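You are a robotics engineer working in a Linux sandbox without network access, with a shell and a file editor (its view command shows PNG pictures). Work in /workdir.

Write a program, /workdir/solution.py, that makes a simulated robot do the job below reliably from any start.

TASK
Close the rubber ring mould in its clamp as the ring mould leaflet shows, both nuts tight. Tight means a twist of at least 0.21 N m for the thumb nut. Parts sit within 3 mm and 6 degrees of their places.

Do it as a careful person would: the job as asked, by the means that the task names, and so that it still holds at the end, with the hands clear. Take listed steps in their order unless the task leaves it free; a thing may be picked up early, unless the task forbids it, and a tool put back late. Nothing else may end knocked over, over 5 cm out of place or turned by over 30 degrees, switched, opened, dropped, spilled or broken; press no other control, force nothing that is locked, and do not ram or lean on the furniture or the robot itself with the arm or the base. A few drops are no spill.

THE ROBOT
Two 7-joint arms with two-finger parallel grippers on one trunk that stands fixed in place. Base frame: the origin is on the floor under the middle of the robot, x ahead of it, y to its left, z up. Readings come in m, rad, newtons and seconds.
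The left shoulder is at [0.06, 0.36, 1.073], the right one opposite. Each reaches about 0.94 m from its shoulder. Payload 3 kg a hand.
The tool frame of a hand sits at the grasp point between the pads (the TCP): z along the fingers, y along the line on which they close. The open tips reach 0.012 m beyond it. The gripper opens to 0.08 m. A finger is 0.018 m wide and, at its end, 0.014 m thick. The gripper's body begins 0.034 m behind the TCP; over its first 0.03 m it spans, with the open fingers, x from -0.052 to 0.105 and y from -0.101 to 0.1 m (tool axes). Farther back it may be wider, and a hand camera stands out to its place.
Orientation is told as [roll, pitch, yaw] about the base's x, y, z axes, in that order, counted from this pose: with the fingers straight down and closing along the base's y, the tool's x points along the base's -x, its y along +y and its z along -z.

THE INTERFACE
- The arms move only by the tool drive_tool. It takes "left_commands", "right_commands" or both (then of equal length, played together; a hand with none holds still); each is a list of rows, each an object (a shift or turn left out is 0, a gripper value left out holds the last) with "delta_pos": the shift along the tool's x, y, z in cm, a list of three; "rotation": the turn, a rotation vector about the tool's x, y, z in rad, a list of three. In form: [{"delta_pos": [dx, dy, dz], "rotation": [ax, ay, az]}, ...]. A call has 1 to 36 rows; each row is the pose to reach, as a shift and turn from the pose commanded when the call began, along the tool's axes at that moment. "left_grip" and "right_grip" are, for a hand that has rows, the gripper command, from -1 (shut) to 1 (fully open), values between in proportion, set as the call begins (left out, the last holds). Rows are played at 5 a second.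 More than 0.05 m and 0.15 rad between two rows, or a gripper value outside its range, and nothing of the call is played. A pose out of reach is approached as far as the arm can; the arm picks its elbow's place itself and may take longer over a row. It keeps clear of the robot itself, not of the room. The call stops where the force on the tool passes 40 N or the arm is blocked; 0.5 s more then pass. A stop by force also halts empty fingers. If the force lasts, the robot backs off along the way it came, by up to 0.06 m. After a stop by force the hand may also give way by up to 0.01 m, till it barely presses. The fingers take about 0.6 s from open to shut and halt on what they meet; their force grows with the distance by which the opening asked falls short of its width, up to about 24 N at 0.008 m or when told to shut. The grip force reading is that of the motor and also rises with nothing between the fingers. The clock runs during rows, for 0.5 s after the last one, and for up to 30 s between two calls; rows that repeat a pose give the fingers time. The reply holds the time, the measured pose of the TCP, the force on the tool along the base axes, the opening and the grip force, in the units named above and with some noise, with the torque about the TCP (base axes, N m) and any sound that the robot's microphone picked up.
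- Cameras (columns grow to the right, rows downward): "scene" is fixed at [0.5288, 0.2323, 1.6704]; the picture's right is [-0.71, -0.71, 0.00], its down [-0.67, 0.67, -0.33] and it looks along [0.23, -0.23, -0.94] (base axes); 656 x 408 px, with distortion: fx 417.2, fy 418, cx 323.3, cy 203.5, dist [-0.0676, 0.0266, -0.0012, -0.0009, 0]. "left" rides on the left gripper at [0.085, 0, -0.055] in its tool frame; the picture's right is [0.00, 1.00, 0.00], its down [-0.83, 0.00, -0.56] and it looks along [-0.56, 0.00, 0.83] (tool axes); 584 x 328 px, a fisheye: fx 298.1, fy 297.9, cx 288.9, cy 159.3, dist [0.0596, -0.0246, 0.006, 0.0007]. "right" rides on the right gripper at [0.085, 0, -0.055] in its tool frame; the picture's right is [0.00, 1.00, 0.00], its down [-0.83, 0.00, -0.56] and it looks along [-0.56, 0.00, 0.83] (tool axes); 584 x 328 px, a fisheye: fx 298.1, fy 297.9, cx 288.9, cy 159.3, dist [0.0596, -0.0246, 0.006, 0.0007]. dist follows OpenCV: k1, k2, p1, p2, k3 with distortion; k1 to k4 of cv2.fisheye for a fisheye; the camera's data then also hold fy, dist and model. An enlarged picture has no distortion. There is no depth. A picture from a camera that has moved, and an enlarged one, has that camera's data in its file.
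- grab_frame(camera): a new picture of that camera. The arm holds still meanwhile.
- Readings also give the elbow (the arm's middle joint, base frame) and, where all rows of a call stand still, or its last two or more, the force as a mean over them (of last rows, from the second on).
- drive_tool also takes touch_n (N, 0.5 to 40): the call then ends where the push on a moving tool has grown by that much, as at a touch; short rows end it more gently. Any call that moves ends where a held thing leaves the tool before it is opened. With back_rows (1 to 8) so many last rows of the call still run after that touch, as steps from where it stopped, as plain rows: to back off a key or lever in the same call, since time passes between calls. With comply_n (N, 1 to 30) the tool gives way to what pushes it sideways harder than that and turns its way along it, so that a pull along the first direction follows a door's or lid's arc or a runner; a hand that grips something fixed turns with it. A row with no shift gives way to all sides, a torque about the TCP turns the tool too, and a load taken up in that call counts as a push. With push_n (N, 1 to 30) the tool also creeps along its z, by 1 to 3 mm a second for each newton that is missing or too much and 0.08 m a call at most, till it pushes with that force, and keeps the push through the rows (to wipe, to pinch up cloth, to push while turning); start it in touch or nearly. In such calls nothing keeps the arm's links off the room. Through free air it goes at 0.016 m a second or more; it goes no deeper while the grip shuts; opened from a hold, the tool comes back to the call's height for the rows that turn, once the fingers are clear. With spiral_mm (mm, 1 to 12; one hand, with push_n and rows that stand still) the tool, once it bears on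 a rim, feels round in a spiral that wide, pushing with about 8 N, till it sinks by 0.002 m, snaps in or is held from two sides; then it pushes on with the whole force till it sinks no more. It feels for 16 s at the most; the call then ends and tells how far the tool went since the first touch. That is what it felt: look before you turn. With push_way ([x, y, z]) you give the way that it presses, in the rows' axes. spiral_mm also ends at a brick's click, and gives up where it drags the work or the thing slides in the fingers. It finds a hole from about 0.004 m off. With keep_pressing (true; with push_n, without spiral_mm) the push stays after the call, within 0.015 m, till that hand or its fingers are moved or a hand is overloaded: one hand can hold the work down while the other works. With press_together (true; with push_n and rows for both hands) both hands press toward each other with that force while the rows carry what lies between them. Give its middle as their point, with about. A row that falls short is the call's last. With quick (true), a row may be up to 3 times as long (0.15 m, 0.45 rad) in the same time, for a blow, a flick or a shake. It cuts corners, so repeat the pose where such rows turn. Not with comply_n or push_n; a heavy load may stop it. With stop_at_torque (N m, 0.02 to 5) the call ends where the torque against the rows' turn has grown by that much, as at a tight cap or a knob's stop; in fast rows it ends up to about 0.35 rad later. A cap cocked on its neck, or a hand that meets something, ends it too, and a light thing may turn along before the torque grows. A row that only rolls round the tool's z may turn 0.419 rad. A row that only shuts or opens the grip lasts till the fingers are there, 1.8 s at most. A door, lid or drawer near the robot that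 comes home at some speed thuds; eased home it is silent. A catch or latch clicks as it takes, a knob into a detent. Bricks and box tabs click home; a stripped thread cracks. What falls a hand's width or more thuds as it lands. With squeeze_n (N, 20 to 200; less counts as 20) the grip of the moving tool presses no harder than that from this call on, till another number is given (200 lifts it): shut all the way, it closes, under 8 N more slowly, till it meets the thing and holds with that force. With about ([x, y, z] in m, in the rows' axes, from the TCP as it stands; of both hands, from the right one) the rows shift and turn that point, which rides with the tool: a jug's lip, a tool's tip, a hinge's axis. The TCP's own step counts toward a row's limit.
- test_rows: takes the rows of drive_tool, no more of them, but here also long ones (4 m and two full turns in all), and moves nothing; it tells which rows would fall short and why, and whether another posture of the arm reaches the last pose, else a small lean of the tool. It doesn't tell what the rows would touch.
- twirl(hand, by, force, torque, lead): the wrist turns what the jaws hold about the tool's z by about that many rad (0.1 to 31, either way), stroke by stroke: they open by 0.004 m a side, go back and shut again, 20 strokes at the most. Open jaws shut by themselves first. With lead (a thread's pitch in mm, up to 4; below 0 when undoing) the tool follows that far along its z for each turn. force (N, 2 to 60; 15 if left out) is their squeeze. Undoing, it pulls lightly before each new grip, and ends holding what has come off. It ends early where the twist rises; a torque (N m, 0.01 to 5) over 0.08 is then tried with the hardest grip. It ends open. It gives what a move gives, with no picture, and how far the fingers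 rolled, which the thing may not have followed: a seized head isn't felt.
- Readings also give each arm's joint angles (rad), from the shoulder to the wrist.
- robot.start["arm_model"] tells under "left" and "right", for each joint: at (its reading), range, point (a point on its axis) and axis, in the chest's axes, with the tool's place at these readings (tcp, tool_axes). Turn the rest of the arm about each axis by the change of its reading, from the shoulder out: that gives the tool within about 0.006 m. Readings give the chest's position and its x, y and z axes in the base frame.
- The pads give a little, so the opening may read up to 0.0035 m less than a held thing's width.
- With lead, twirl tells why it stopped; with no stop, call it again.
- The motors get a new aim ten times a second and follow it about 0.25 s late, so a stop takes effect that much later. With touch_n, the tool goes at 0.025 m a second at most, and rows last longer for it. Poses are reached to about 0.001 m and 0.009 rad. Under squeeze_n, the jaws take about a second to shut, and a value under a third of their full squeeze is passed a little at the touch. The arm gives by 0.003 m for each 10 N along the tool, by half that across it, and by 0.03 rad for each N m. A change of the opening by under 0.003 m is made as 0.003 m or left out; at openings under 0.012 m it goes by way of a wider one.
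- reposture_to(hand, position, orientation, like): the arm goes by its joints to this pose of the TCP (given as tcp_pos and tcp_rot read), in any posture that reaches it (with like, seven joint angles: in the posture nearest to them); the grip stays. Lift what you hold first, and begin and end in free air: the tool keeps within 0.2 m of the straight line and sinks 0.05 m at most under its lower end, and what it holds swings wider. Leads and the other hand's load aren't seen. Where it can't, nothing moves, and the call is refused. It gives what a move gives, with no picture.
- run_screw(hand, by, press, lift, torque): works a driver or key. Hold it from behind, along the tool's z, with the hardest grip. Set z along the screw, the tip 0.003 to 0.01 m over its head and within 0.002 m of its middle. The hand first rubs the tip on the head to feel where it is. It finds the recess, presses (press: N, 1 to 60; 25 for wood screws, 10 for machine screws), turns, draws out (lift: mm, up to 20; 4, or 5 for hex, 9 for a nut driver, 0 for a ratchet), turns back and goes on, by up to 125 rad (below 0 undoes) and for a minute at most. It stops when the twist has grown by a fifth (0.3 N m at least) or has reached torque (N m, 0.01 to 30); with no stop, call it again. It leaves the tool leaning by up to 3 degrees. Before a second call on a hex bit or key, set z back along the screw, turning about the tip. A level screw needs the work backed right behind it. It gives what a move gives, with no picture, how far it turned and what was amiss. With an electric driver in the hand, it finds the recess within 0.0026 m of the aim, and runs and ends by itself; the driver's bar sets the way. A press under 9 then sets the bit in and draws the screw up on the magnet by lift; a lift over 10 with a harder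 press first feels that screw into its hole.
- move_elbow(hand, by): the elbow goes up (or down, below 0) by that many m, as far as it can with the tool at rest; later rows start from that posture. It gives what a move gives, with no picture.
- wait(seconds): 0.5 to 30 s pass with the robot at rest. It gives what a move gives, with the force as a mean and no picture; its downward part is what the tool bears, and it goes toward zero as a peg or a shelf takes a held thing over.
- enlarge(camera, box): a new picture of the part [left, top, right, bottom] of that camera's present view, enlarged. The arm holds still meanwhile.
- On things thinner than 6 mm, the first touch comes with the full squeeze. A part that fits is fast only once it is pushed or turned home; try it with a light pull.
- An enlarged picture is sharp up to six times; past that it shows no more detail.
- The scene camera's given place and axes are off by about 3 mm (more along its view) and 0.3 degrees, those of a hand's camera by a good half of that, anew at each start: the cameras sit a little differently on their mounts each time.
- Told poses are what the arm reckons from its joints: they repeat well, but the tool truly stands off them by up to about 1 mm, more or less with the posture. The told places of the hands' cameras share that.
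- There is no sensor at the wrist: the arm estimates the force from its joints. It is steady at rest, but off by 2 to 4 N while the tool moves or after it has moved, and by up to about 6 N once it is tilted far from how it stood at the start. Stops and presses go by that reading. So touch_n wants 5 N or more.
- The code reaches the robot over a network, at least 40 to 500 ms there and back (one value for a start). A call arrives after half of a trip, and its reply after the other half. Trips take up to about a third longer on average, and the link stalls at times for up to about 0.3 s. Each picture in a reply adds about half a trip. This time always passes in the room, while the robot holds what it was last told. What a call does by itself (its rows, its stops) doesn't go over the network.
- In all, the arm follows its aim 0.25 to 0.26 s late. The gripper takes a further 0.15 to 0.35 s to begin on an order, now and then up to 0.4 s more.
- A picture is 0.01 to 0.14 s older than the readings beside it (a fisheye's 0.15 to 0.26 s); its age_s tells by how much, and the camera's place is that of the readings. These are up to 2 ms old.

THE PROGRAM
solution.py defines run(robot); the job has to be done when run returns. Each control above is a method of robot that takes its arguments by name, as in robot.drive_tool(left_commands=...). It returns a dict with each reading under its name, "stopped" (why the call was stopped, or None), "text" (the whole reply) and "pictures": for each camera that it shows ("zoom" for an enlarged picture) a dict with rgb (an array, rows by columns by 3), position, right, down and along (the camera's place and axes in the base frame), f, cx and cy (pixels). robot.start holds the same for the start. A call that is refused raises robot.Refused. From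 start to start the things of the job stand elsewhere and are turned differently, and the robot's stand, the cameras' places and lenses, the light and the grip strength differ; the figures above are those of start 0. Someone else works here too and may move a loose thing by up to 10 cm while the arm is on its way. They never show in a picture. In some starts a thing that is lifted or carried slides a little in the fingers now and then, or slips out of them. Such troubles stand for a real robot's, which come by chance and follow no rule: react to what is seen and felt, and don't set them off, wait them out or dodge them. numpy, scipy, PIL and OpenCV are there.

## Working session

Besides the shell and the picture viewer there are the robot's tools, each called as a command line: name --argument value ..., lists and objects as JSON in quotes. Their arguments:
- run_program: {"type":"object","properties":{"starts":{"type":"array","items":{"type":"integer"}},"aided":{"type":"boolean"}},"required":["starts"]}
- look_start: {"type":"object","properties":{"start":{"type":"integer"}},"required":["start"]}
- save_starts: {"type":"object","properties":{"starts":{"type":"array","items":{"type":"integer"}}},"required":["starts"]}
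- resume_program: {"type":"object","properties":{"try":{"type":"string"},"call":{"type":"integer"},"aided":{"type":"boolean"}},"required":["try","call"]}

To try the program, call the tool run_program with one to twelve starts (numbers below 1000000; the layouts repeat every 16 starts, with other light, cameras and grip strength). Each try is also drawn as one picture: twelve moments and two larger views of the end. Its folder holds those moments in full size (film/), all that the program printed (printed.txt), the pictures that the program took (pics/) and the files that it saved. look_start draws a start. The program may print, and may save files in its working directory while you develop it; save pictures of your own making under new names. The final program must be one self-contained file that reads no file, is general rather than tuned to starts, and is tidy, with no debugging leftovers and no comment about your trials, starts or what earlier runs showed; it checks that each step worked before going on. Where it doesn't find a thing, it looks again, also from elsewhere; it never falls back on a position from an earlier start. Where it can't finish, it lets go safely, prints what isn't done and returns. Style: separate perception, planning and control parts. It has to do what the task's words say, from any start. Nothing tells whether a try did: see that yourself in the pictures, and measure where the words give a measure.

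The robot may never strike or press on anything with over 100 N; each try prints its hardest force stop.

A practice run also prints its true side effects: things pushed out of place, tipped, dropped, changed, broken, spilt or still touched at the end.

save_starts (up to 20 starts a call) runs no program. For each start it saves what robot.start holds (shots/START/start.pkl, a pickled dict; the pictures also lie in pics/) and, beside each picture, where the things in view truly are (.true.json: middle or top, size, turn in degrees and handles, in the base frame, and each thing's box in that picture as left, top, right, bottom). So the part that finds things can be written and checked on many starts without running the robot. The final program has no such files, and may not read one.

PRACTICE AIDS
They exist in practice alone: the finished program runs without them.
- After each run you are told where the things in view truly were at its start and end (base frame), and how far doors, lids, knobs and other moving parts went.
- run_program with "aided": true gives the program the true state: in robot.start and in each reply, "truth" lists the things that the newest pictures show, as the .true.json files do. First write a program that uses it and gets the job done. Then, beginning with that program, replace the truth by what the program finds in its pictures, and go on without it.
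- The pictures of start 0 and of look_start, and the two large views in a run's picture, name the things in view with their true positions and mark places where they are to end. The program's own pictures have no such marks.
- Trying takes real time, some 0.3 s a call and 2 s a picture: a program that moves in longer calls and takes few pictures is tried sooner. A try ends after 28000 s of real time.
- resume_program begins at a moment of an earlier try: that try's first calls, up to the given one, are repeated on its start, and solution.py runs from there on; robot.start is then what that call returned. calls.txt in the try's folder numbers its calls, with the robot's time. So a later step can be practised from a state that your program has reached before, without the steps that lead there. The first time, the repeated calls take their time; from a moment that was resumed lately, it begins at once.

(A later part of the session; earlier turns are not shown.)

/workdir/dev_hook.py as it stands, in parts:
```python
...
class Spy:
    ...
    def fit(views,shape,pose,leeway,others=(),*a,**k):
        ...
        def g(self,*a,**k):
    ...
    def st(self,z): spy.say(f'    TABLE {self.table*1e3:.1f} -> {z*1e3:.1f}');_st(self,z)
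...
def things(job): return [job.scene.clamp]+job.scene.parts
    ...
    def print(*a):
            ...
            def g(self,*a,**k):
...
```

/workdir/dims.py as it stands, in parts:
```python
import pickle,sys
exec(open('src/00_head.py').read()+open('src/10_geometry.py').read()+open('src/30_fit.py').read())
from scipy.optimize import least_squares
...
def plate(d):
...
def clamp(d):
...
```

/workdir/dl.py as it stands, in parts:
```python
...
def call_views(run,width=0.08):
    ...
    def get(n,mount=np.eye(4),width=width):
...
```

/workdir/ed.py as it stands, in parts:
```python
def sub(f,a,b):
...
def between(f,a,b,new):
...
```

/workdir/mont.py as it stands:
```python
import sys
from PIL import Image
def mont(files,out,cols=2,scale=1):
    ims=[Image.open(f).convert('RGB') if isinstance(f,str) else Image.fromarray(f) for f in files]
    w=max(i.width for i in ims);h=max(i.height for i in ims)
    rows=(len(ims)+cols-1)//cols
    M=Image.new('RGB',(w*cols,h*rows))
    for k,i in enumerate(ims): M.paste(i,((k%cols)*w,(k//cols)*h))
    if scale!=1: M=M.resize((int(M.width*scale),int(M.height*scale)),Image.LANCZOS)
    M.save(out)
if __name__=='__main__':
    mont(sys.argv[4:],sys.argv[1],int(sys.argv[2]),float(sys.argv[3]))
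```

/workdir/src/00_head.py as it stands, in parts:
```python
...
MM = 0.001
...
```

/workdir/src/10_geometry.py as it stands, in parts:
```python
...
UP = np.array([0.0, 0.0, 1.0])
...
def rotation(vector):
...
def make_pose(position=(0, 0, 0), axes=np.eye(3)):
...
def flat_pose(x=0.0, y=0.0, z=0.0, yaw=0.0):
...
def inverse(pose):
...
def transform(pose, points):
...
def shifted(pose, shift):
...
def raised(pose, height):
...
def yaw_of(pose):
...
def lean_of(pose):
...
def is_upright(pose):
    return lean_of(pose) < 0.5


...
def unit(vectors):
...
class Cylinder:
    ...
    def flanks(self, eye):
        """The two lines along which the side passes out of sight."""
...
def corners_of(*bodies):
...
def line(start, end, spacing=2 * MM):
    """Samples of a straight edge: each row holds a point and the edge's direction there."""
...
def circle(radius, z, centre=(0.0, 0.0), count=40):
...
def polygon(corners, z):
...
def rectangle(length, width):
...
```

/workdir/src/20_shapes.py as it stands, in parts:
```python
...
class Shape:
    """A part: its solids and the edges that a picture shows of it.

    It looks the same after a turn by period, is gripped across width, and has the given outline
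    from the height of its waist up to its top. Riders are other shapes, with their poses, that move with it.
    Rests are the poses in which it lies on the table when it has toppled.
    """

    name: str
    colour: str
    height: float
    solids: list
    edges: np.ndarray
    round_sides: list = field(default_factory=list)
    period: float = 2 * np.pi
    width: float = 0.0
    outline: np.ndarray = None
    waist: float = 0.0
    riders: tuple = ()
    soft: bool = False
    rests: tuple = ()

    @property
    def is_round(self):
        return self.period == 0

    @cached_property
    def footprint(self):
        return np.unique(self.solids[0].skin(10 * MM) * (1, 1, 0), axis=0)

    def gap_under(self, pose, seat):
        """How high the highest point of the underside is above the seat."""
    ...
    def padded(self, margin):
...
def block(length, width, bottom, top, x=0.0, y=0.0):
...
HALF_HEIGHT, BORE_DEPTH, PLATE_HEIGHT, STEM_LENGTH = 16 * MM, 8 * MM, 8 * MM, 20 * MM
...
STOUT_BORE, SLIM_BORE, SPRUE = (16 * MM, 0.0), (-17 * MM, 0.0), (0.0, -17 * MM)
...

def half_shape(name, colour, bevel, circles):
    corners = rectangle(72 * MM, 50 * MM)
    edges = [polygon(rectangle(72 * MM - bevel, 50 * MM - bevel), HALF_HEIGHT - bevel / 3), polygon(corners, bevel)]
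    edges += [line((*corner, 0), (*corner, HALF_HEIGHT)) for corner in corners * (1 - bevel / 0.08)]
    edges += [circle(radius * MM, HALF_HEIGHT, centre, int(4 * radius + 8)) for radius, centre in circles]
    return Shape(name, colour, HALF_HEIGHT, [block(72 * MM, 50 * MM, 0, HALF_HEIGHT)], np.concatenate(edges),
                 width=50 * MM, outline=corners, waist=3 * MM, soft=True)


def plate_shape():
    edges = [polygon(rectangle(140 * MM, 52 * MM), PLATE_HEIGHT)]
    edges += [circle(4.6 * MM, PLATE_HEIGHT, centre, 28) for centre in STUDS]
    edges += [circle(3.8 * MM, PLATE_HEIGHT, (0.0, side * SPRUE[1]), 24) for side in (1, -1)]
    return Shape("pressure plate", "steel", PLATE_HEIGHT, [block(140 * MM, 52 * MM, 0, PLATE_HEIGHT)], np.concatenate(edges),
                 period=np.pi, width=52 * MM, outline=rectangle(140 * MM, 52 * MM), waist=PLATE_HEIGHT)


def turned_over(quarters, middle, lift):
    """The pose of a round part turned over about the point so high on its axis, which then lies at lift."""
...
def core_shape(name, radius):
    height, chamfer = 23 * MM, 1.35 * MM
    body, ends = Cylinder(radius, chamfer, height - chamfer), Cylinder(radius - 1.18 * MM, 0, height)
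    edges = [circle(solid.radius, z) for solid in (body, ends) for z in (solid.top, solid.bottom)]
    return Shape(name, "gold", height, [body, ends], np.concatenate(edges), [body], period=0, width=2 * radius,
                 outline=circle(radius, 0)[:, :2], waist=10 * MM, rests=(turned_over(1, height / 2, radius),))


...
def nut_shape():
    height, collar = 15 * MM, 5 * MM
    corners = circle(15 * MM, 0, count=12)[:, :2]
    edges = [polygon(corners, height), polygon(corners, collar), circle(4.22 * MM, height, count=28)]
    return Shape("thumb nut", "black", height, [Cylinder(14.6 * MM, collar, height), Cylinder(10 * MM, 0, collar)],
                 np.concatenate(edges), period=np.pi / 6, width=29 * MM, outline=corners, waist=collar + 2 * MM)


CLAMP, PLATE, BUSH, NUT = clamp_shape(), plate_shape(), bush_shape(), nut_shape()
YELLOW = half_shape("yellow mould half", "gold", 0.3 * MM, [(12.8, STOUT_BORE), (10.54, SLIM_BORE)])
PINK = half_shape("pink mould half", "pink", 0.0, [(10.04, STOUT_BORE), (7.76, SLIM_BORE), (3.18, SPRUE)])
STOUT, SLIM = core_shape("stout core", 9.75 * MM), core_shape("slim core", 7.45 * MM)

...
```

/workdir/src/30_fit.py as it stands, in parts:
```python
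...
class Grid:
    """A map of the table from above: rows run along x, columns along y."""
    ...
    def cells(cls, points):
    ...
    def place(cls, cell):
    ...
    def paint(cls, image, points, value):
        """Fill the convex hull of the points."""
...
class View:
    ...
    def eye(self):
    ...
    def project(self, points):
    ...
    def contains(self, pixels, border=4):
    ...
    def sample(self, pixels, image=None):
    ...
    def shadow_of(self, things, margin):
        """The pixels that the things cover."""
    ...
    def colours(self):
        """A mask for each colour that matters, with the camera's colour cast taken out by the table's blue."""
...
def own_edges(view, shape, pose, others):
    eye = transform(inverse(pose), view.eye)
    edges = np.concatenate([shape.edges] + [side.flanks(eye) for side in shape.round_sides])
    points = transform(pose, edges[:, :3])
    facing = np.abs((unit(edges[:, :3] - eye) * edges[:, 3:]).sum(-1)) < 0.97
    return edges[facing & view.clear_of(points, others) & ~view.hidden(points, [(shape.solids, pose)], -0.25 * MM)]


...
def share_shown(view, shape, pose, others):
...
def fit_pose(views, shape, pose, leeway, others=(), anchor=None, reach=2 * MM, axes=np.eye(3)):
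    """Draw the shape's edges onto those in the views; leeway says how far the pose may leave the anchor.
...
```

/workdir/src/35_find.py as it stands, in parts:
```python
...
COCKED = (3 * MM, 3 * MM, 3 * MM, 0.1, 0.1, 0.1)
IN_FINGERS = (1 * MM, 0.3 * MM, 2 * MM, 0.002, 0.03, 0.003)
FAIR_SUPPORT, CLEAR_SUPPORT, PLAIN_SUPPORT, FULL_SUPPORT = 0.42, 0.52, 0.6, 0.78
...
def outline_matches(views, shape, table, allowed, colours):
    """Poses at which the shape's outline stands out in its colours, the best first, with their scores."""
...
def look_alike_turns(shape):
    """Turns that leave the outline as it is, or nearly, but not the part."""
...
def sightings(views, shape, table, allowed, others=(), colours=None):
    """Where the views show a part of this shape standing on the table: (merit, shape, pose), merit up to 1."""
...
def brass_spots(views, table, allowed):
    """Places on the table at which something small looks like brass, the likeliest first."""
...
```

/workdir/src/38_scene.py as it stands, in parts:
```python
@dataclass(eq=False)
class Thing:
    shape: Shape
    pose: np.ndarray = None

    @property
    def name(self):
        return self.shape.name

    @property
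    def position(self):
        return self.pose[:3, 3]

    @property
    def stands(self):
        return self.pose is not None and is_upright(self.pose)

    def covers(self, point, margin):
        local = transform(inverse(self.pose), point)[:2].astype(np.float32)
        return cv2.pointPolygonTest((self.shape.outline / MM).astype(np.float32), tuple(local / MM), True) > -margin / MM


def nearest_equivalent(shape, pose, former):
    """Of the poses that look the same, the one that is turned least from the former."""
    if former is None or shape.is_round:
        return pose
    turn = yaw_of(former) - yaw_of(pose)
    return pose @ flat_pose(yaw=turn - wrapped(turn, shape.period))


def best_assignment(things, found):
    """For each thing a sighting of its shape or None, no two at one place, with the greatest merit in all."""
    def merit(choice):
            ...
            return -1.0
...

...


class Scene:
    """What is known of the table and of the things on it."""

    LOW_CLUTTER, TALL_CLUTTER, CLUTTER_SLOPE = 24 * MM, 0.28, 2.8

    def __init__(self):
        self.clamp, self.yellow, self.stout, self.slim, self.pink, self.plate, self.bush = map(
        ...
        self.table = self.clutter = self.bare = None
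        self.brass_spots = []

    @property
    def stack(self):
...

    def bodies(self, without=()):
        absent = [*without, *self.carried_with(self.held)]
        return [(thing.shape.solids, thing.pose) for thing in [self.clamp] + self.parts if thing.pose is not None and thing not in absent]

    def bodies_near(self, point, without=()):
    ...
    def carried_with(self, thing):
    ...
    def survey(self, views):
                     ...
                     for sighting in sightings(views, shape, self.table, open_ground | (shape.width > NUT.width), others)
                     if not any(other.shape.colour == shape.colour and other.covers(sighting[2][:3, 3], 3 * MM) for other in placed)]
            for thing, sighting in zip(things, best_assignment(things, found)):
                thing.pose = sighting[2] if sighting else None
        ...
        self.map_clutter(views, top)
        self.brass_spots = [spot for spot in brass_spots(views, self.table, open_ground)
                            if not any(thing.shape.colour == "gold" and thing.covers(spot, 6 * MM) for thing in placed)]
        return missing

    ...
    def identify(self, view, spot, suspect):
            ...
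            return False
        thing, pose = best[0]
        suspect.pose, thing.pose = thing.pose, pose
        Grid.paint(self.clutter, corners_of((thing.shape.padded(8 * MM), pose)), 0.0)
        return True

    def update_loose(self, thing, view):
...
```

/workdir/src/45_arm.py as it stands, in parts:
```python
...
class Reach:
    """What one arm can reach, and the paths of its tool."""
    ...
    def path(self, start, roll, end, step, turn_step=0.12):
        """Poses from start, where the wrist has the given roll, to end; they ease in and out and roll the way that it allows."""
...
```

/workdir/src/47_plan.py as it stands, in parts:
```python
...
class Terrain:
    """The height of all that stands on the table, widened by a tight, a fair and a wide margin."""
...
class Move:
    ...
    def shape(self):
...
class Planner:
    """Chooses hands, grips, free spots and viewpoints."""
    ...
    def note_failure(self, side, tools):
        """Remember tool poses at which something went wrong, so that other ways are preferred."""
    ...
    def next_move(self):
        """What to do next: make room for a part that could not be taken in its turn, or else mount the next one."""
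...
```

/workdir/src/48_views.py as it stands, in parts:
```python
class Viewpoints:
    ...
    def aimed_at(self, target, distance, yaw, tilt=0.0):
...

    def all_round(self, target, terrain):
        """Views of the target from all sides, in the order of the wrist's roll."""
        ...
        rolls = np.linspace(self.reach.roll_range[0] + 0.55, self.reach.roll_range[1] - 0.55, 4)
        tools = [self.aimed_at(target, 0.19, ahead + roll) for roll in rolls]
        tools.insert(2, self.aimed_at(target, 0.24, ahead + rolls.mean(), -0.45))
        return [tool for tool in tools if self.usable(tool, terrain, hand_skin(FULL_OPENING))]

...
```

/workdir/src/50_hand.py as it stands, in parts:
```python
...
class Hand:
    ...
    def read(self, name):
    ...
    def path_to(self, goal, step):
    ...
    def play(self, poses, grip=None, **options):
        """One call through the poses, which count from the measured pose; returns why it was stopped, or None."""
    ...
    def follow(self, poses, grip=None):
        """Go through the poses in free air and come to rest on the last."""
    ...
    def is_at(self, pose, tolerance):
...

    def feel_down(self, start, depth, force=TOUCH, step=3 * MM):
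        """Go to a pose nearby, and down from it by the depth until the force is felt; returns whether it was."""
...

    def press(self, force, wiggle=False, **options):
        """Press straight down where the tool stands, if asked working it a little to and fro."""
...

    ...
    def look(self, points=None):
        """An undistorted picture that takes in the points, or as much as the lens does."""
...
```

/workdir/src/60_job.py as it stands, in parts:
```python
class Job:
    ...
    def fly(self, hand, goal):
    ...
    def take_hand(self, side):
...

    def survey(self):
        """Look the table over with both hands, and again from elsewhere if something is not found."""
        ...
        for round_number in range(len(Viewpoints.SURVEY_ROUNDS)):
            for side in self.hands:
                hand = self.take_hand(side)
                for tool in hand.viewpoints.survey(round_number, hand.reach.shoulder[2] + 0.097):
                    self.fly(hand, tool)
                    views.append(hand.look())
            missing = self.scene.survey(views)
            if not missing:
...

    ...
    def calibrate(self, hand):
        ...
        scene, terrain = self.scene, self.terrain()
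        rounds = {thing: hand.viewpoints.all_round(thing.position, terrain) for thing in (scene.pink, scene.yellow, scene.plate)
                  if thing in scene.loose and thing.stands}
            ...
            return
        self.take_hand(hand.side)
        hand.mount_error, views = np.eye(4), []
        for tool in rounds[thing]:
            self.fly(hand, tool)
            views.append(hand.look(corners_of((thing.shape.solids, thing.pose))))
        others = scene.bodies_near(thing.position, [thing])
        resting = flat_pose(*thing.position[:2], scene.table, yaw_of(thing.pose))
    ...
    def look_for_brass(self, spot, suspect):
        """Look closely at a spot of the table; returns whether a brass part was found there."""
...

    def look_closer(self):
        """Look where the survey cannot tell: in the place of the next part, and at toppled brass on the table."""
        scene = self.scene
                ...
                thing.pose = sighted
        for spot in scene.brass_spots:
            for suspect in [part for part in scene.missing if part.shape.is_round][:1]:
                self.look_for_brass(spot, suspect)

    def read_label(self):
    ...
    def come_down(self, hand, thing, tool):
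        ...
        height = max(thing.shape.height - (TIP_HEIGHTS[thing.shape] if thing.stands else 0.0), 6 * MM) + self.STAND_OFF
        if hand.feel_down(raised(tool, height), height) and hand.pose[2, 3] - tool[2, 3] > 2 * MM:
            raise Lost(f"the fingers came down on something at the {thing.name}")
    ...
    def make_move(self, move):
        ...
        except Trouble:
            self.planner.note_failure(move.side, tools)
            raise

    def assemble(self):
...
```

```bash
cd /workdir && cat >> dl.py <<'E'
import zlib
def load(run,n=None):
    S=pickle.loads(zlib.decompress(open(f'/workdir/runs/{run}/states.z','rb').read()))
    n=max(k for k in S if n is None or k<=n);st=S[n]
    if isinstance(st,bytes): st=pickle.loads(zlib.decompress(st))
    sc=Scene();T=[sc.clamp]+sc.parts
    for t,p in zip(T,st['poses']): t.pose=p
    sc.mounted=[T[i] for i in st['mounted']];sc.table=st['table'];sc.clutter=st['clutter'].astype(np.float32)
    sc.bare=np.unpackbits(st['bare']).reshape(Grid.SHAPE)>0
    s=st['start']
    P=Planner(sc,{side:Reach(s['arm_model'][side],np.array(s['chest position'])) for side in('right','left')})
    sides={};side=None
    for l in open(f'/workdir/runs/{run}/log.txt'):
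        w=l.split()
        if len(w)>3 and w[2] in('drive_tool','reposture_to','twirl'): sides[int(w[0])+1]=sides[int(w[0])+2]={'l':'left','r':'right'}[w[3]],float(l.split(' w=')[1].split('/')[0])/1e3
    try: calls,g=call_views(run)
    except Exception: calls,g=[],None
    def views(a,b=None): return [g(c,st['mounts'][sides[c][0]],sides[c][1]) for c in calls if a<=c<=(b or a)]
    return sc,P,views
E
cat > /tmp/a.py <<'E'
import sys; sys.path.insert(0,'/workdir')
from dl import *
for run,n,a,b,c in(('036_start85',159,171,178,192),('036_start87',124,135,142,156)):
  sc,P,views=load(run,n)
  for V in(views(a,b),views(a,c)):
    oth=[(t.shape.solids,t.pose) for t in sc.stack]
    print(run,len(V),[(p[:2,3],round(np.degrees(yaw_of(p))),round(s,2)) for p,s in outline_matches(V,PLATE,sc.table,True,['steel'])])
    print('   ',[(round(m,2),p[:2,3]) for m,_,p in sightings(V,PLATE,sc.table,True,oth)])
for s in range(81,89):
  sc,P,views=load(f'036_start{s}',60);V=views(1,13)[:4]
  print(s,[[round(float(m),2) for m,_,p in sightings(V,sh,sc.table,True)] for sh in(PLATE,YELLOW,PINK,NUT)])
E
python /tmp/a.py
```

```text
036_start85 4 [(array([1.03, 0.01]), 175, 0.52), (array([0.98, 0.06]), 90, 0.49), (array([ 0.99, -0.17]), 0, 0.46), (array([ 0.94, -0.21]), 90, 0.45)]
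    []
036_start85 10 [(array([0.61, 0.02]), 150, 0.56), (array([0.99, 0.06]), 90, 0.53), (array([1.03, 0.01]), 175, 0.52), (array([0.67, 0.49]), 175, 0.47), (array([0.99, 0.17]), 85, 0.45), (array([0.59, 0.58]), 90, 0.44), (array([0.99, 0.11]), 90, 0.44), (array([0.99, 0.12]), 90, 0.44)]
    [(np.float64(0.32), array([0.59, 0.58]))]
036_start87 4 [(array([0.63, 0.13]), 20, 0.73), (array([0.83, 0.16]), 85, 0.48), (array([ 0.92, -0.26]), 0, 0.47), (array([0.88, 0.21]), 10, 0.46), (array([ 0.9 , -0.18]), 175, 0.46), (array([ 0.64, -0.01]), 105, 0.46), (array([0.64, 0.01]), 105, 0.46), (array([0.64, 0.  ]), 105, 0.46)]
    []
036_start87 10 [(array([0.63, 0.13]), 25, 0.78), (array([0.91, 0.41]), 90, 0.62), (array([0.91, 0.47]), 90, 0.55), (array([0.91, 0.44]), 90, 0.55), (array([1.01, 0.36]), 0, 0.52), (array([0.96, 0.36]), 0, 0.51), (array([ 0.9 , -0.18]), 175, 0.49), (array([0.84, 0.03]), 90, 0.48)]
    [(np.float64(0.42), array([0.63, 0.13])), (np.float64(0.44), array([0.91, 0.41])), (np.float64(0.37), array([0.91, 0.47])), (np.float64(0.35), array([0.96, 0.36]))]
81 [[0.94], [0.74], [0.78], [0.89, 0.74, 0.33]]
82 [[0.94], [0.83], [0.8], [0.82, 0.78, 0.42]]
83 [[0.89], [0.79], [0.86], [0.78, 0.76, 0.48, 0.45]]
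84 [[0.91, 0.38], [0.78], [0.83], [0.73, 0.81, 0.44, 0.4, 0.38, 0.33]]
85 [[0.9], [0.76], [0.83], [0.85, 0.5, 0.79, 0.36, 0.46]]
86 [[0.89, 0.33], [0.79], [0.79], [0.85, 0.79, 0.5, 0.44, 0.38, 0.39]]
87 [[0.87], [0.79], [0.77], [0.87, 0.85]]
88 [[0.91], [0.82], [0.74], [0.86, 0.84, 0.52, 0.36, 0.37]]
```

```bash
cd /workdir && cat ed.py && cp -r src /tmp/src_036 && cat > src/36_astray.py <<'E'
def surface_samples(shape):
    """Points spread evenly over the part's surface, counted from its middle, and the outward normals there."""
    def distance(points):
        return np.min([solid.distance(points) for solid in shape.solids], 0)

    corners = corners_of((shape.padded(1 * MM), np.eye(4)))
    points = np.random.default_rng(0).uniform(corners.min(0), corners.max(0), (9000, 3))
    points = points[np.abs(distance(points)) < 0.4 * MM][:300]
    normals = unit(np.stack([distance(points + step) - distance(points - step) for step in 0.1 * MM * np.eye(3)], -1))
    return points - UP * shape.height / 2, normals


def unexplained(view, colour, things):
    """How much each pixel speaks for (up to 1) or against a part of the colour that is none of the things."""
    evidence = np.where(view.colours[colour], 1.0, np.where(view.colours["table"], -1.0, -0.5))
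    explained = np.zeros(evidence.shape, bool)
    for thing in sorted(things, key=lambda thing: thing.position[2]):
        alike = thing.shape.colour == colour
        explained[view.shadow_of([(thing.shape.solids, thing.pose)], 1.5 * MM if alike else -1.5 * MM)] = alike
    return cv2.blur((np.minimum(evidence, ~explained) * view.unblocked).astype(np.float32), (7, 7))


def covering_poses(views, evidences, shape, spot, table):
    """Poses near the spot, at any height and slant, whose silhouettes take in most of the evidence, the best first."""
    def scores_of(middles, axes):
        places, outward = points @ axes.swapaxes(1, 2) + middles[:, None], normals @ axes.swapaxes(1, 2)
        scores = -20 * np.maximum(table - places[..., 2].min(1), 0)
        for view, evidence in zip(views, evidences):
            pixels, facing = view.project(places), np.abs(outward @ unit(view.eye - middles)[..., None])[..., 0]
            scores += (facing * view.contains(pixels) * view.sample(pixels, evidence)).mean(1) / len(views)
        return scores

    chance, (points, normals) = np.random.default_rng(0), surface_samples(shape)
    middles = np.append(spot[:2], table) + chance.uniform((-0.11, -0.11, 0.0), (0.11, 0.11, 0.09), (40000, 3))
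    shown = sum(view.contains(view.project(middles)) * view.sample(view.project(middles), evidence) for view, evidence in zip(views, evidences))
    middles, axes = middles[np.argsort(-shown)[:400]], Rotation.from_quat(chance.normal(size=(400, 4))).as_matrix()
    scores = scores_of(middles, axes)
    for spread in np.geomspace(1.0, 0.04, 150):
        steps = spread * chance.normal(size=(len(scores), 6)) * (chance.random((len(scores), 6)) < 0.5)
        moved, turned = middles + 0.25 * shape.width * steps[:, :3], rotation(0.6 * steps[:, 3:]) @ axes
        trial = scores_of(moved, turned)
        better = trial > scores
        middles[better], axes[better], scores[better] = moved[better], turned[better], trial[better]
        kept = np.argsort(-scores)[:max(40, int(0.975 * len(scores)))]
        middles, axes, scores = middles[kept], axes[kept], scores[kept]
    return [make_pose(middle, turn) @ flat_pose(z=-shape.height / 2) for middle, turn in zip(middles, axes)], scores


E
cat > /tmp/a.py <<'E'
import sys; sys.path.insert(0,'/workdir')
from dl import *
L=[]
for run,n,a,b,c,spot in(('036_start85',159,171,178,192,(.62,-.015)),('036_start87',124,135,142,156,(.645,.127))):
    sc,P,views=load(run,n)
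    V=views(a,c)
    known=[t for t in [sc.clamp]+sc.parts if t is not sc.plate]
    t0=time.time();E=[unexplained(v,'steel',known) for v in V]
    poses,s=covering_poses(V,E,PLATE,np.array(spot),sc.table);print(time.time()-t0)
    for p,x in list(zip(poses,s))[::5]:
        q,sup=fit_pose(V,PLATE,p if p[2,2]>0 else p@turned_over(2,.004,.004),(.01,.01,.01,.3,.3,.3),sc.bodies([sc.plate]),reach=6*MM)
        print(round(x,3),transform(p,UP*.004)*1e3,p[:3,2],round(np.degrees(yaw_of(p))),'|',transform(q,UP*.004)*1e3,q[:3,2],round(sup,2))
E
python /tmp/a.py
```

```text
def sub(f,a,b):
    f='/workdir/'+f;s=open(f).read();assert s.count(a)==1,(f,a,s.count(a));open(f,'w').write(s.replace(a,b))
def between(f,a,b,new):
    f='/workdir/'+f;s=open(f).read();i=s.index(a);j=s.index(b,i) if b else len(s);open(f,'w').write(s[:i]+new+s[j:])
2.627047538757324
0.249 [605.9   14.89 785.13] [-0.4   0.41  0.82] 142 | [605.29  14.28 785.18] [-0.45  0.39  0.81] 0.82
0.24 [604.56  16.03 787.32] [ 0.38 -0.51 -0.77] 137 | [605.29  14.28 785.18] [-0.45  0.39  0.81] 0.82
0.236 [610.63  15.42 777.27] [-0.3   0.36  0.88] 146 | [605.9   14.62 783.83] [-0.43  0.37  0.82] 0.65
0.231 [609.27  12.42 791.17] [-0.46  0.37  0.81] 144 | [605.29  14.28 785.18] [-0.45  0.39  0.8 ] 0.82
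0.224 [606.35  13.03 787.86] [ 0.6  -0.14 -0.79] 138 | [605.29  14.28 785.18] [-0.45  0.39  0.81] 0.82
0.219 [604.78  15.36 789.33] [-0.46  0.43  0.78] -40 | [605.29  14.28 785.18] [-0.45  0.39  0.81] 0.82
0.217 [605.46  15.42 788.74] [ 0.28 -0.57 -0.78] -41 | [605.29  14.28 785.18] [-0.45  0.39  0.81] 0.82
0.211 [604.4   14.53 791.93] [ 0.64 -0.21 -0.74] -42 | [605.29  14.28 785.18] [-0.45  0.39  0.81] 0.82
2.6479716300964355
0.492 [632.7  126.11 757.89] [-0.16  0.08  0.98] -155 | [632.39 124.96 757.86] [-0.21  0.    0.98] 0.81
0.49 [632.18 126.   759.45] [ 0.15  0.06 -0.99] 22 | [632.38 124.96 757.86] [-0.21  0.    0.98] 0.81
0.489 [632.08 125.89 757.59] [ 0.18  0.04 -0.98] 22 | [632.39 124.96 757.86] [-0.21  0.    0.98] 0.81
0.488 [632.68 125.44 759.59] [-0.16 -0.05  0.99] 25 | [632.38 124.96 757.86] [-0.21  0.    0.98] 0.81
0.488 [631.85 124.82 760.69] [-0.18 -0.09  0.98] 25 | [632.38 124.96 757.87] [-0.21  0.    0.98] 0.81
0.486 [631.15 125.38 762.73] [ 0.14  0.12 -0.98] 22 | [632.38 124.96 757.87] [-0.21  0.    0.98] 0.81
0.482 [632.31 125.03 757.83] [ 0.13  0.1  -0.99] -157 | [632.38 124.96 757.86] [-0.21  0.    0.98] 0.81
0.481 [633.99 125.51 756.15] [ 0.08  0.06 -0.99] -159 | [632.39 124.96 757.86] [-0.21  0.    0.98] 0.81
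```

```bash
cd /workdir && cat > src/36_astray.py <<'E'
def surface_samples(shape):
    """Points spread evenly over the part's surface, counted from its middle, and the outward normals there."""
    def distance(points):
        return np.min([solid.distance(points) for solid in shape.solids], 0)

    corners = corners_of((shape.padded(1 * MM), np.eye(4)))
    points = np.random.default_rng(0).uniform(corners.min(0), corners.max(0), (9000, 3))
    points = points[np.abs(distance(points)) < 0.4 * MM][:300]
    normals = unit(np.stack([distance(points + step) - distance(points - step) for step in 0.1 * MM * np.eye(3)], -1))
    return points - UP * shape.height / 2, normals


def unexplained(view, colour, things):
    """How much each pixel speaks for (up to 1) or against a part of the colour that is none of the things."""
    evidence = np.where(view.colours[colour], 1.0, np.where(view.colours["table"], -1.0, -0.5))
    explained = np.zeros(evidence.shape, bool)
    for thing in sorted(things, key=lambda thing: thing.position[2]):
        alike = thing.shape.colour == colour
        explained[view.shadow_of([(thing.shape.solids, thing.pose)], 1.5 * MM if alike else -1.5 * MM)] = alike
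    return cv2.blur((np.minimum(evidence, ~explained) * view.unblocked).astype(np.float32), (7, 7))


def covering_poses(views, shape, things, seeds, table):
    """Poses of any slant at which the silhouette is filled with the part's colour and a band around it is not, the best first.

    They are found by a random search that starts with the part's middle at the likeliest of the seeds.
    """
    def evidence_at(places):
        return [view.contains(pixels := view.project(places)) * view.sample(pixels, image) for view, image in zip(views, images)]

    def scores_of(middles, axes):
        spokes, outward = points @ axes.swapaxes(1, 2), normals @ axes.swapaxes(1, 2)
        facing = np.array([np.abs(outward @ unit(view.eye - middles)[..., None])[..., 0] for view in views])
        inner, outer = (scale ** 2 * (facing * evidence_at(middles[:, None] + scale * spokes)).mean((0, 2)) for scale in (1, 1.25))
        return inner - (outer - inner) - 20 * np.maximum(table - middles[:, 2] - spokes[..., 2].min(1), 0)

    chance, (points, normals) = np.random.default_rng(0), surface_samples(shape)
    images = [unexplained(view, shape.colour, things) for view in views]
    seeds = seeds[np.mean(evidence_at(seeds), 0) > 0.3]
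    if not len(seeds):
        return []
    middles, axes = chance.choice(seeds, 400), Rotation.from_quat(chance.normal(size=(400, 4))).as_matrix()
    scores = scores_of(middles, axes)
    for spread in np.geomspace(1.0, 0.04, 150):
        steps = spread * chance.normal(size=(len(scores), 6)) * (chance.random((len(scores), 6)) < 0.5)
        moved, turned = middles + 0.3 * shape.width * steps[:, :3], rotation(0.6 * steps[:, 3:]) @ axes
        trial = scores_of(moved, turned)
        better = trial > scores
        middles[better], axes[better], scores[better] = moved[better], turned[better], trial[better]
        kept = np.argsort(-scores)[:max(30, int(0.975 * len(scores)))]
        middles, axes, scores = middles[kept], axes[kept], scores[kept]
    return [make_pose(middle, turn) @ flat_pose(z=-shape.height / 2) for middle, turn, score in zip(middles, axes, scores) if score > 0.1]


def look_alikes(shape, pose):
    """The poses that give much the same silhouette as this one."""
    ways_up = [way for way in (pose, pose @ turned_over(2, shape.height / 2, shape.height / 2)) if way[2, 2] >= 0 or not shape.reversible]
    return [way @ flat_pose(yaw=turn) for way in ways_up for turn in look_alike_turns(shape)]


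def fit_any_pose(views, shape, things, seeds, table):
    """Find a part near the seeds however it lies: the pose with most edges borne out and fewest not, and its support."""
    def fitted(pose, reach):
        return fit_pose(views, shape, pose, ASTRAY[:5] + (1e-3,) if shape.is_round else ASTRAY, others, reach=reach, axes=pose[:3, :3])

    def merit(fit):
        return (2 * fit[1] - 1) * sum(share_shown(view, shape, fit[0], others) for view in views)

    others = [(thing.shape.solids, thing.pose) for thing in things]
    guesses = covering_poses(views, shape, things, seeds, table)[::3]
    fits = [fitted(alike, 5 * MM) for guess in guesses for alike in look_alikes(shape, guess)]
    fits += [fitted(alike, 3 * MM) for pose, _ in sorted(fits, key=merit)[-2:] for alike in look_alikes(shape, pose)]
    return max(fits, key=merit, default=(None, 0.0))


E
python - <<'E'
from ed import *
f='src/20_shapes.py'
sub(f,'''    Rests are the poses in which it lies on the table when it has toppled.
''','''    Rests are the poses in which it lies on the table when it has toppled. A reversible part is the same
    upside down; another may show the further edges of its underside then.
''')
sub(f,'''    rests: tuple = ()
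''','''    rests: tuple = ()
    reversible: bool = False
    underside: tuple = ()
''')
between(f,'def half_shape','def plate_shape','''def half_shape(name, colour, bevel, circles_above, circles_below):
    def circles(sizes, z):
        return [circle(radius * MM, z, centre, int(4 * radius + 8)) for radius, centre in sizes]

    corners = rectangle(72 * MM, 50 * MM)
    edges = [polygon(rectangle(72 * MM - bevel, 50 * MM - bevel), HALF_HEIGHT - bevel / 3), polygon(corners, bevel)]
    edges += [line((*corner, 0), (*corner, HALF_HEIGHT)) for corner in corners * (1 - bevel / 0.08)] + circles(circles_above, HALF_HEIGHT)
    return Shape(name, colour, HALF_HEIGHT, [block(72 * MM, 50 * MM, 0, HALF_HEIGHT)], np.concatenate(edges),
                 width=50 * MM, outline=corners, waist=3 * MM, soft=True, underside=tuple(circles(circles_below, 0.0)))


''')
sub(f,'outline=rectangle(140 * MM, 52 * MM), waist=PLATE_HEIGHT)','outline=rectangle(140 * MM, 52 * MM), waist=PLATE_HEIGHT, reversible=True)')
sub(f,'rests=(turned_over(1, height / 2, radius),))','rests=(turned_over(1, height / 2, radius),), reversible=True)')
sub(f,'outline=corners, waist=collar + 2 * MM)','outline=corners, waist=collar + 2 * MM,\n                 underside=(circle(10 * MM, 0), circle(4.22 * MM, 0, count=28)))')
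between(f,'YELLOW = half','STOUT, SLIM =','''RING_GROOVES, PINK_HOLES = [(12.8, STOUT_BORE), (10.54, SLIM_BORE)], [(10.04, STOUT_BORE), (7.76, SLIM_BORE), (3.18, SPRUE)]
YELLOW = half_shape("yellow mould half", "gold", 0.3 * MM, RING_GROOVES, [])
PINK = half_shape("pink mould half", "pink", 0.0, PINK_HOLES, PINK_HOLES)
''')
f='src/30_fit.py'
sub(f,'np.concatenate([shape.edges] + [side.flanks(eye) for side in shape.round_sides])','np.concatenate([shape.edges, *(shape.underside if eye[2] < 0 else ()), *[side.flanks(eye) for side in shape.round_sides]])')
f='src/35_find.py'
sub(f,'IN_FINGERS =','ASTRAY = (0.01, 0.01, 0.01, 0.3, 0.3, 0.3)\nIN_FINGERS =')
sub('src/10_geometry.py','return lean_of(pose) < 0.5','return pose[2, 2] > 0.5')
f='src/38_scene.py'
sub(f,'''class Thing:
    shape: Shape
    pose: np.ndarray = None
''','''class Thing:
    """A thing on the table; lost_at is where the hand was when a move of it last went wrong."""

    shape: Shape
    pose: np.ndarray = None
    lost_at: np.ndarray = None
''')
sub(f,'        self.brass_spots = []\n','        self.leads = {}\n')
sub(f,'''    def bodies(self, without=()):
        absent = [*without, *self.carried_with(self.held)]
        return [(thing.shape.solids, thing.pose) for thing in [self.clamp] + self.parts if thing.pose is not None and thing not in absent]
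''','''    def known(self, without=()):
        absent = [*without, *self.carried_with(self.held)]
        return [thing for thing in [self.clamp] + self.parts if thing.pose is not None and thing not in absent]

    def bodies(self, without=()):
        return [(thing.shape.solids, thing.pose) for thing in self.known(without)]
''')
sub(f,'''                     if not any(other.shape.colour == shape.colour and other.covers(sighting[2][:3, 3], 3 * MM) for other in placed)]
''','''                     if (shape.is_round or sighting[0] > self.PLAIN_MERIT) and not explains(placed, shape, sighting[2][:3, 3], 3 * MM)]
''')
between(f,'        self.brass_spots = [spot','        return missing','''        for shape in {part.shape for part in self.loose} if missing else ():
            spots = (brass_spots(views, self.table, open_ground) if shape.is_round else
                     [pose[:3, 3] for pose, _ in outline_matches(views, shape, self.table, open_ground, [shape.colour])])
            self.leads[shape] = [spot for spot in spots if not explains(placed, shape, spot, 6 * MM)]
''')
sub(f,'24 * MM, 0.28, 2.8\n','24 * MM, 0.28, 2.8\n    PLAIN_MERIT, SEARCH_REACH = 0.58, 0.1\n')
sub(f,'def best_assignment','''def explains(things, shape, spot, margin):
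    """Whether one of the things lies at the spot and has the shape's colour."""
    return any(thing.shape.colour == shape.colour and thing.covers(spot, margin) for thing in things)


def best_assignment''')
sub(f,'    turn = yaw_of(former) - yaw_of(pose)\n','    turn = yaw_of(inverse(pose) @ former)\n')
sub(f,'''        suspect.pose, thing.pose = thing.pose, pose
        Grid.paint(self.clutter, corners_of((thing.shape.padded(8 * MM), pose)), 0.0)
        return True
''','''        suspect.pose = thing.pose
        self.pick_out(thing, pose)
        return True

    def pick_out(self, thing, pose):
        """What passed for clutter turns out to be the thing."""
        thing.pose = pose
        Grid.paint(self.clutter, corners_of((thing.shape.padded(8 * MM), pose)), 0.0)

    def likely_spots(self, thing):
        """Where to look for a part that has gone astray, the likeliest spot first and none twice."""
        leads = self.leads.get(thing.shape, [])[:3] if thing.pose is None else [thing.position]
        spots = []
        for spot in (*leads[:1], thing.lost_at, self.clamp.position, *leads[1:]):
            if spot is not None and all(np.linalg.norm(spot[:2] - other[:2]) > 0.4 * self.SEARCH_REACH for other in spots):
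                spots.append(np.append(spot[:2], self.table + self.LOW_CLUTTER))
        return spots

    def find_astray(self, thing, views, spot):
        """Look around the spot for a part that may lean on something or lie on it; returns whether it was found."""
        extent = np.array([self.SEARCH_REACH, self.SEARCH_REACH, 0.0])
        seeds = np.append(spot[:2], self.table) + np.random.default_rng(0).uniform(-extent, extent + UP * 0.085, (60000, 3))
        seeds = seeds[self.clutter[Grid.cells(seeds)] < 2 * self.LOW_CLUTTER]
        things = [other for other in self.known([thing]) if np.linalg.norm(other.position - spot) < 0.3]
        pose, support = fit_any_pose(views, thing.shape, things, seeds, self.table)
        if support > CLEAR_SUPPORT:
            self.pick_out(thing, pose)
        return support > CLEAR_SUPPORT
''')
f='src/48_views.py'
sub(f,'def all_round(self, target, terrain):','def all_round(self, target, distance, terrain):')
sub(f,'self.aimed_at(target, 0.19, ahead + roll)','self.aimed_at(target, distance, ahead + roll)')
sub(f,'self.aimed_at(target, 0.24, ahead + rolls.mean()','self.aimed_at(target, distance + 0.05, ahead + rolls.mean()')
f='src/50_hand.py'
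between(f,'    def feel_down','    def press(','''    def feel_down(self, start, depth, force=TOUCH, step=3 * MM, way=-UP):
        """Go to a pose nearby, and down from it by the depth until the force is felt; returns whether it was."""
        for _ in range(3):
            if not self.is_at(start, 1.2 * MM):
                self.follow(self.path_to(start, 0.015))
        count = int(np.clip(np.ceil(depth / step), 1, self.ROWS_PER_CALL))
        return bool(self.play([shifted(start, way * depth * (row + 1) / count) for row in range(count)], touch_n=force))

''')
f='src/60_job.py'
sub(f,'all_round(thing.position, terrain)','all_round(thing.position, 0.19, terrain)')
sub(f,'''        self.take_hand(hand.side)
        hand.mount_error, views = np.eye(4), []
        for tool in rounds[thing]:
            self.fly(hand, tool)
            views.append(hand.look(corners_of((thing.shape.solids, thing.pose))))
''','''        hand.mount_error = np.eye(4)
        views = self.look_from(hand.side, rounds[thing], corners_of((thing.shape.solids, thing.pose)))
''')
sub(f,'''            for side in self.hands:
                hand = self.take_hand(side)
                for tool in hand.viewpoints.survey(round_number, hand.reach.shoulder[2] + 0.097):
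                    self.fly(hand, tool)
                    views.append(hand.look())
''','''            for side, hand in self.hands.items():
                views += self.look_from(side, hand.viewpoints.survey(round_number, hand.reach.shoulder[2] + 0.097))
''')
sub(f,'''    def survey(self):''','''    def look_from(self, side, tools, points=None):
        hand, views = self.take_hand(side), []
        for tool in tools:
            self.fly(hand, tool)
            views.append(hand.look(points))
        return views

    def survey(self):''')
sub(f,'''    def look_closer(self):
        """Look where the survey cannot tell: in the place of the next part, and at toppled brass on the table."""''','''    def search_for(self, part):
        """Look from all sides at each spot where the part may be, until it is found."""
        for spot in self.scene.likely_spots(part):
            terrain = self.terrain()
            rounds = {side: hand.viewpoints.all_round(spot, 0.24, terrain) for side, hand in self.hands.items()}
            side = max(rounds, key=lambda side: len(rounds[side]) - np.linalg.norm(spot - self.hands[side].reach.shoulder))
            if len(rounds[side]) > 1 and self.scene.find_astray(part, self.look_from(side, rounds[side]), spot):
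                return

    def look_closer(self):
        """Look where the survey cannot tell: in the place of the next part, at toppled brass, and for parts gone astray."""''')
sub(f,'''        for spot in scene.brass_spots:
            for suspect in [part for part in scene.missing if part.shape.is_round][:1]:
                self.look_for_brass(spot, suspect)
''','''        for spot in next((scene.leads[part.shape] for part in scene.missing if part.shape.is_round), ()):
            for suspect in [part for part in scene.missing if part.shape.is_round][:1]:
                self.look_for_brass(spot, suspect)
        for part in scene.loose:
            if part.pose is None or part.lost_at is not None:
                self.search_for(part)
''')
sub(f,'''        if hand.feel_down(raised(tool, height), height) and''','''        way = unit(tool[2, 1] * tool[:3, 1] - UP)
        if hand.feel_down(shifted(tool, -height * way), height, way=way) and''')
sub(f,'''            self.planner.note_failure(move.side, tools)
''','''            self.planner.note_failure(move.side, tools)
            move.thing.lost_at = self.hands[move.side].pose[:3, 3]
''')
E
cat > /tmp/a.py <<'E'
import sys; sys.path.insert(0,'/workdir')
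from dl import *
L=[]
for run,n,a,b,c,spot in(('036_start85',159,171,178,192,(.62,-.015,.8)),('036_start87',124,135,142,156,(.645,.127,.8))):
    sc,P,views=load(run,n)
    V=views(a,c)
    print([t.name for t in sc.survey(V)],sc.leads[PLATE]);sc.plate.lost_at=np.array(spot);print(sc.likely_spots(sc.plate))
    t0=time.time();print(sc.find_astray(sc.plate,V,sc.likely_spots(sc.plate)[0]),time.time()-t0,sc.plate.position,lean_of(sc.plate.pose))
    ter=Terrain(sc,[sc.plate]);im=np.clip(ter.heights*3000,0,255).astype(np.uint8)
    im=cv2.cvtColor(im,cv2.COLOR_GRAY2BGR); im[~sc.bare&(ter.heights==0)]=(0,0,80)
    for p in transform(sc.plate.pose,PLATE.edges[:,:3]): im[Grid.cells(p)]=(255,255,0)
    c=Grid.cells(sc.plate.position);L.append(cv2.resize(im[c[0]-80:c[0]+80,c[1]-80:c[1]+80],None,fx=3,fy=3,interpolation=0))
    try:
        m=P.next_move();print(m.side,m.cost,m.place.host and m.place.host.name,[np.pi-lean_of(t) for t in m.tools])
    except Trouble as e: print(e)
mont(L,'v/a.png')
E
python /tmp/a.py
```

```text
['pressure plate'] [array([0.61, 0.02, 0.74]), array([0.67, 0.49, 0.74]), array([0.59, 0.58, 0.74])]
[array([0.61, 0.02, 0.76]), array([ 0.69, -0.04,  0.76]), array([0.67, 0.49, 0.76]), array([0.59, 0.58, 0.76])]
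True 6.4707396030426025 [0.61 0.01 0.78] 0.6350043697420702
right 0.043267994428341 clamp [0.6350043697420702, 3.676365314309038e-05]
['pressure plate'] [array([0.63, 0.13, 0.74]), array([0.44, 0.48, 0.74])]
[array([0.63, 0.13, 0.76]), array([0.69, 0.02, 0.76]), array([0.44, 0.48, 0.76])]
True 6.502923488616943 [0.63 0.12 0.75] 0.21596766261922132
left 0.31544693850609656 clamp [0.2159676626192213, 4.509636719252086e-05]
```

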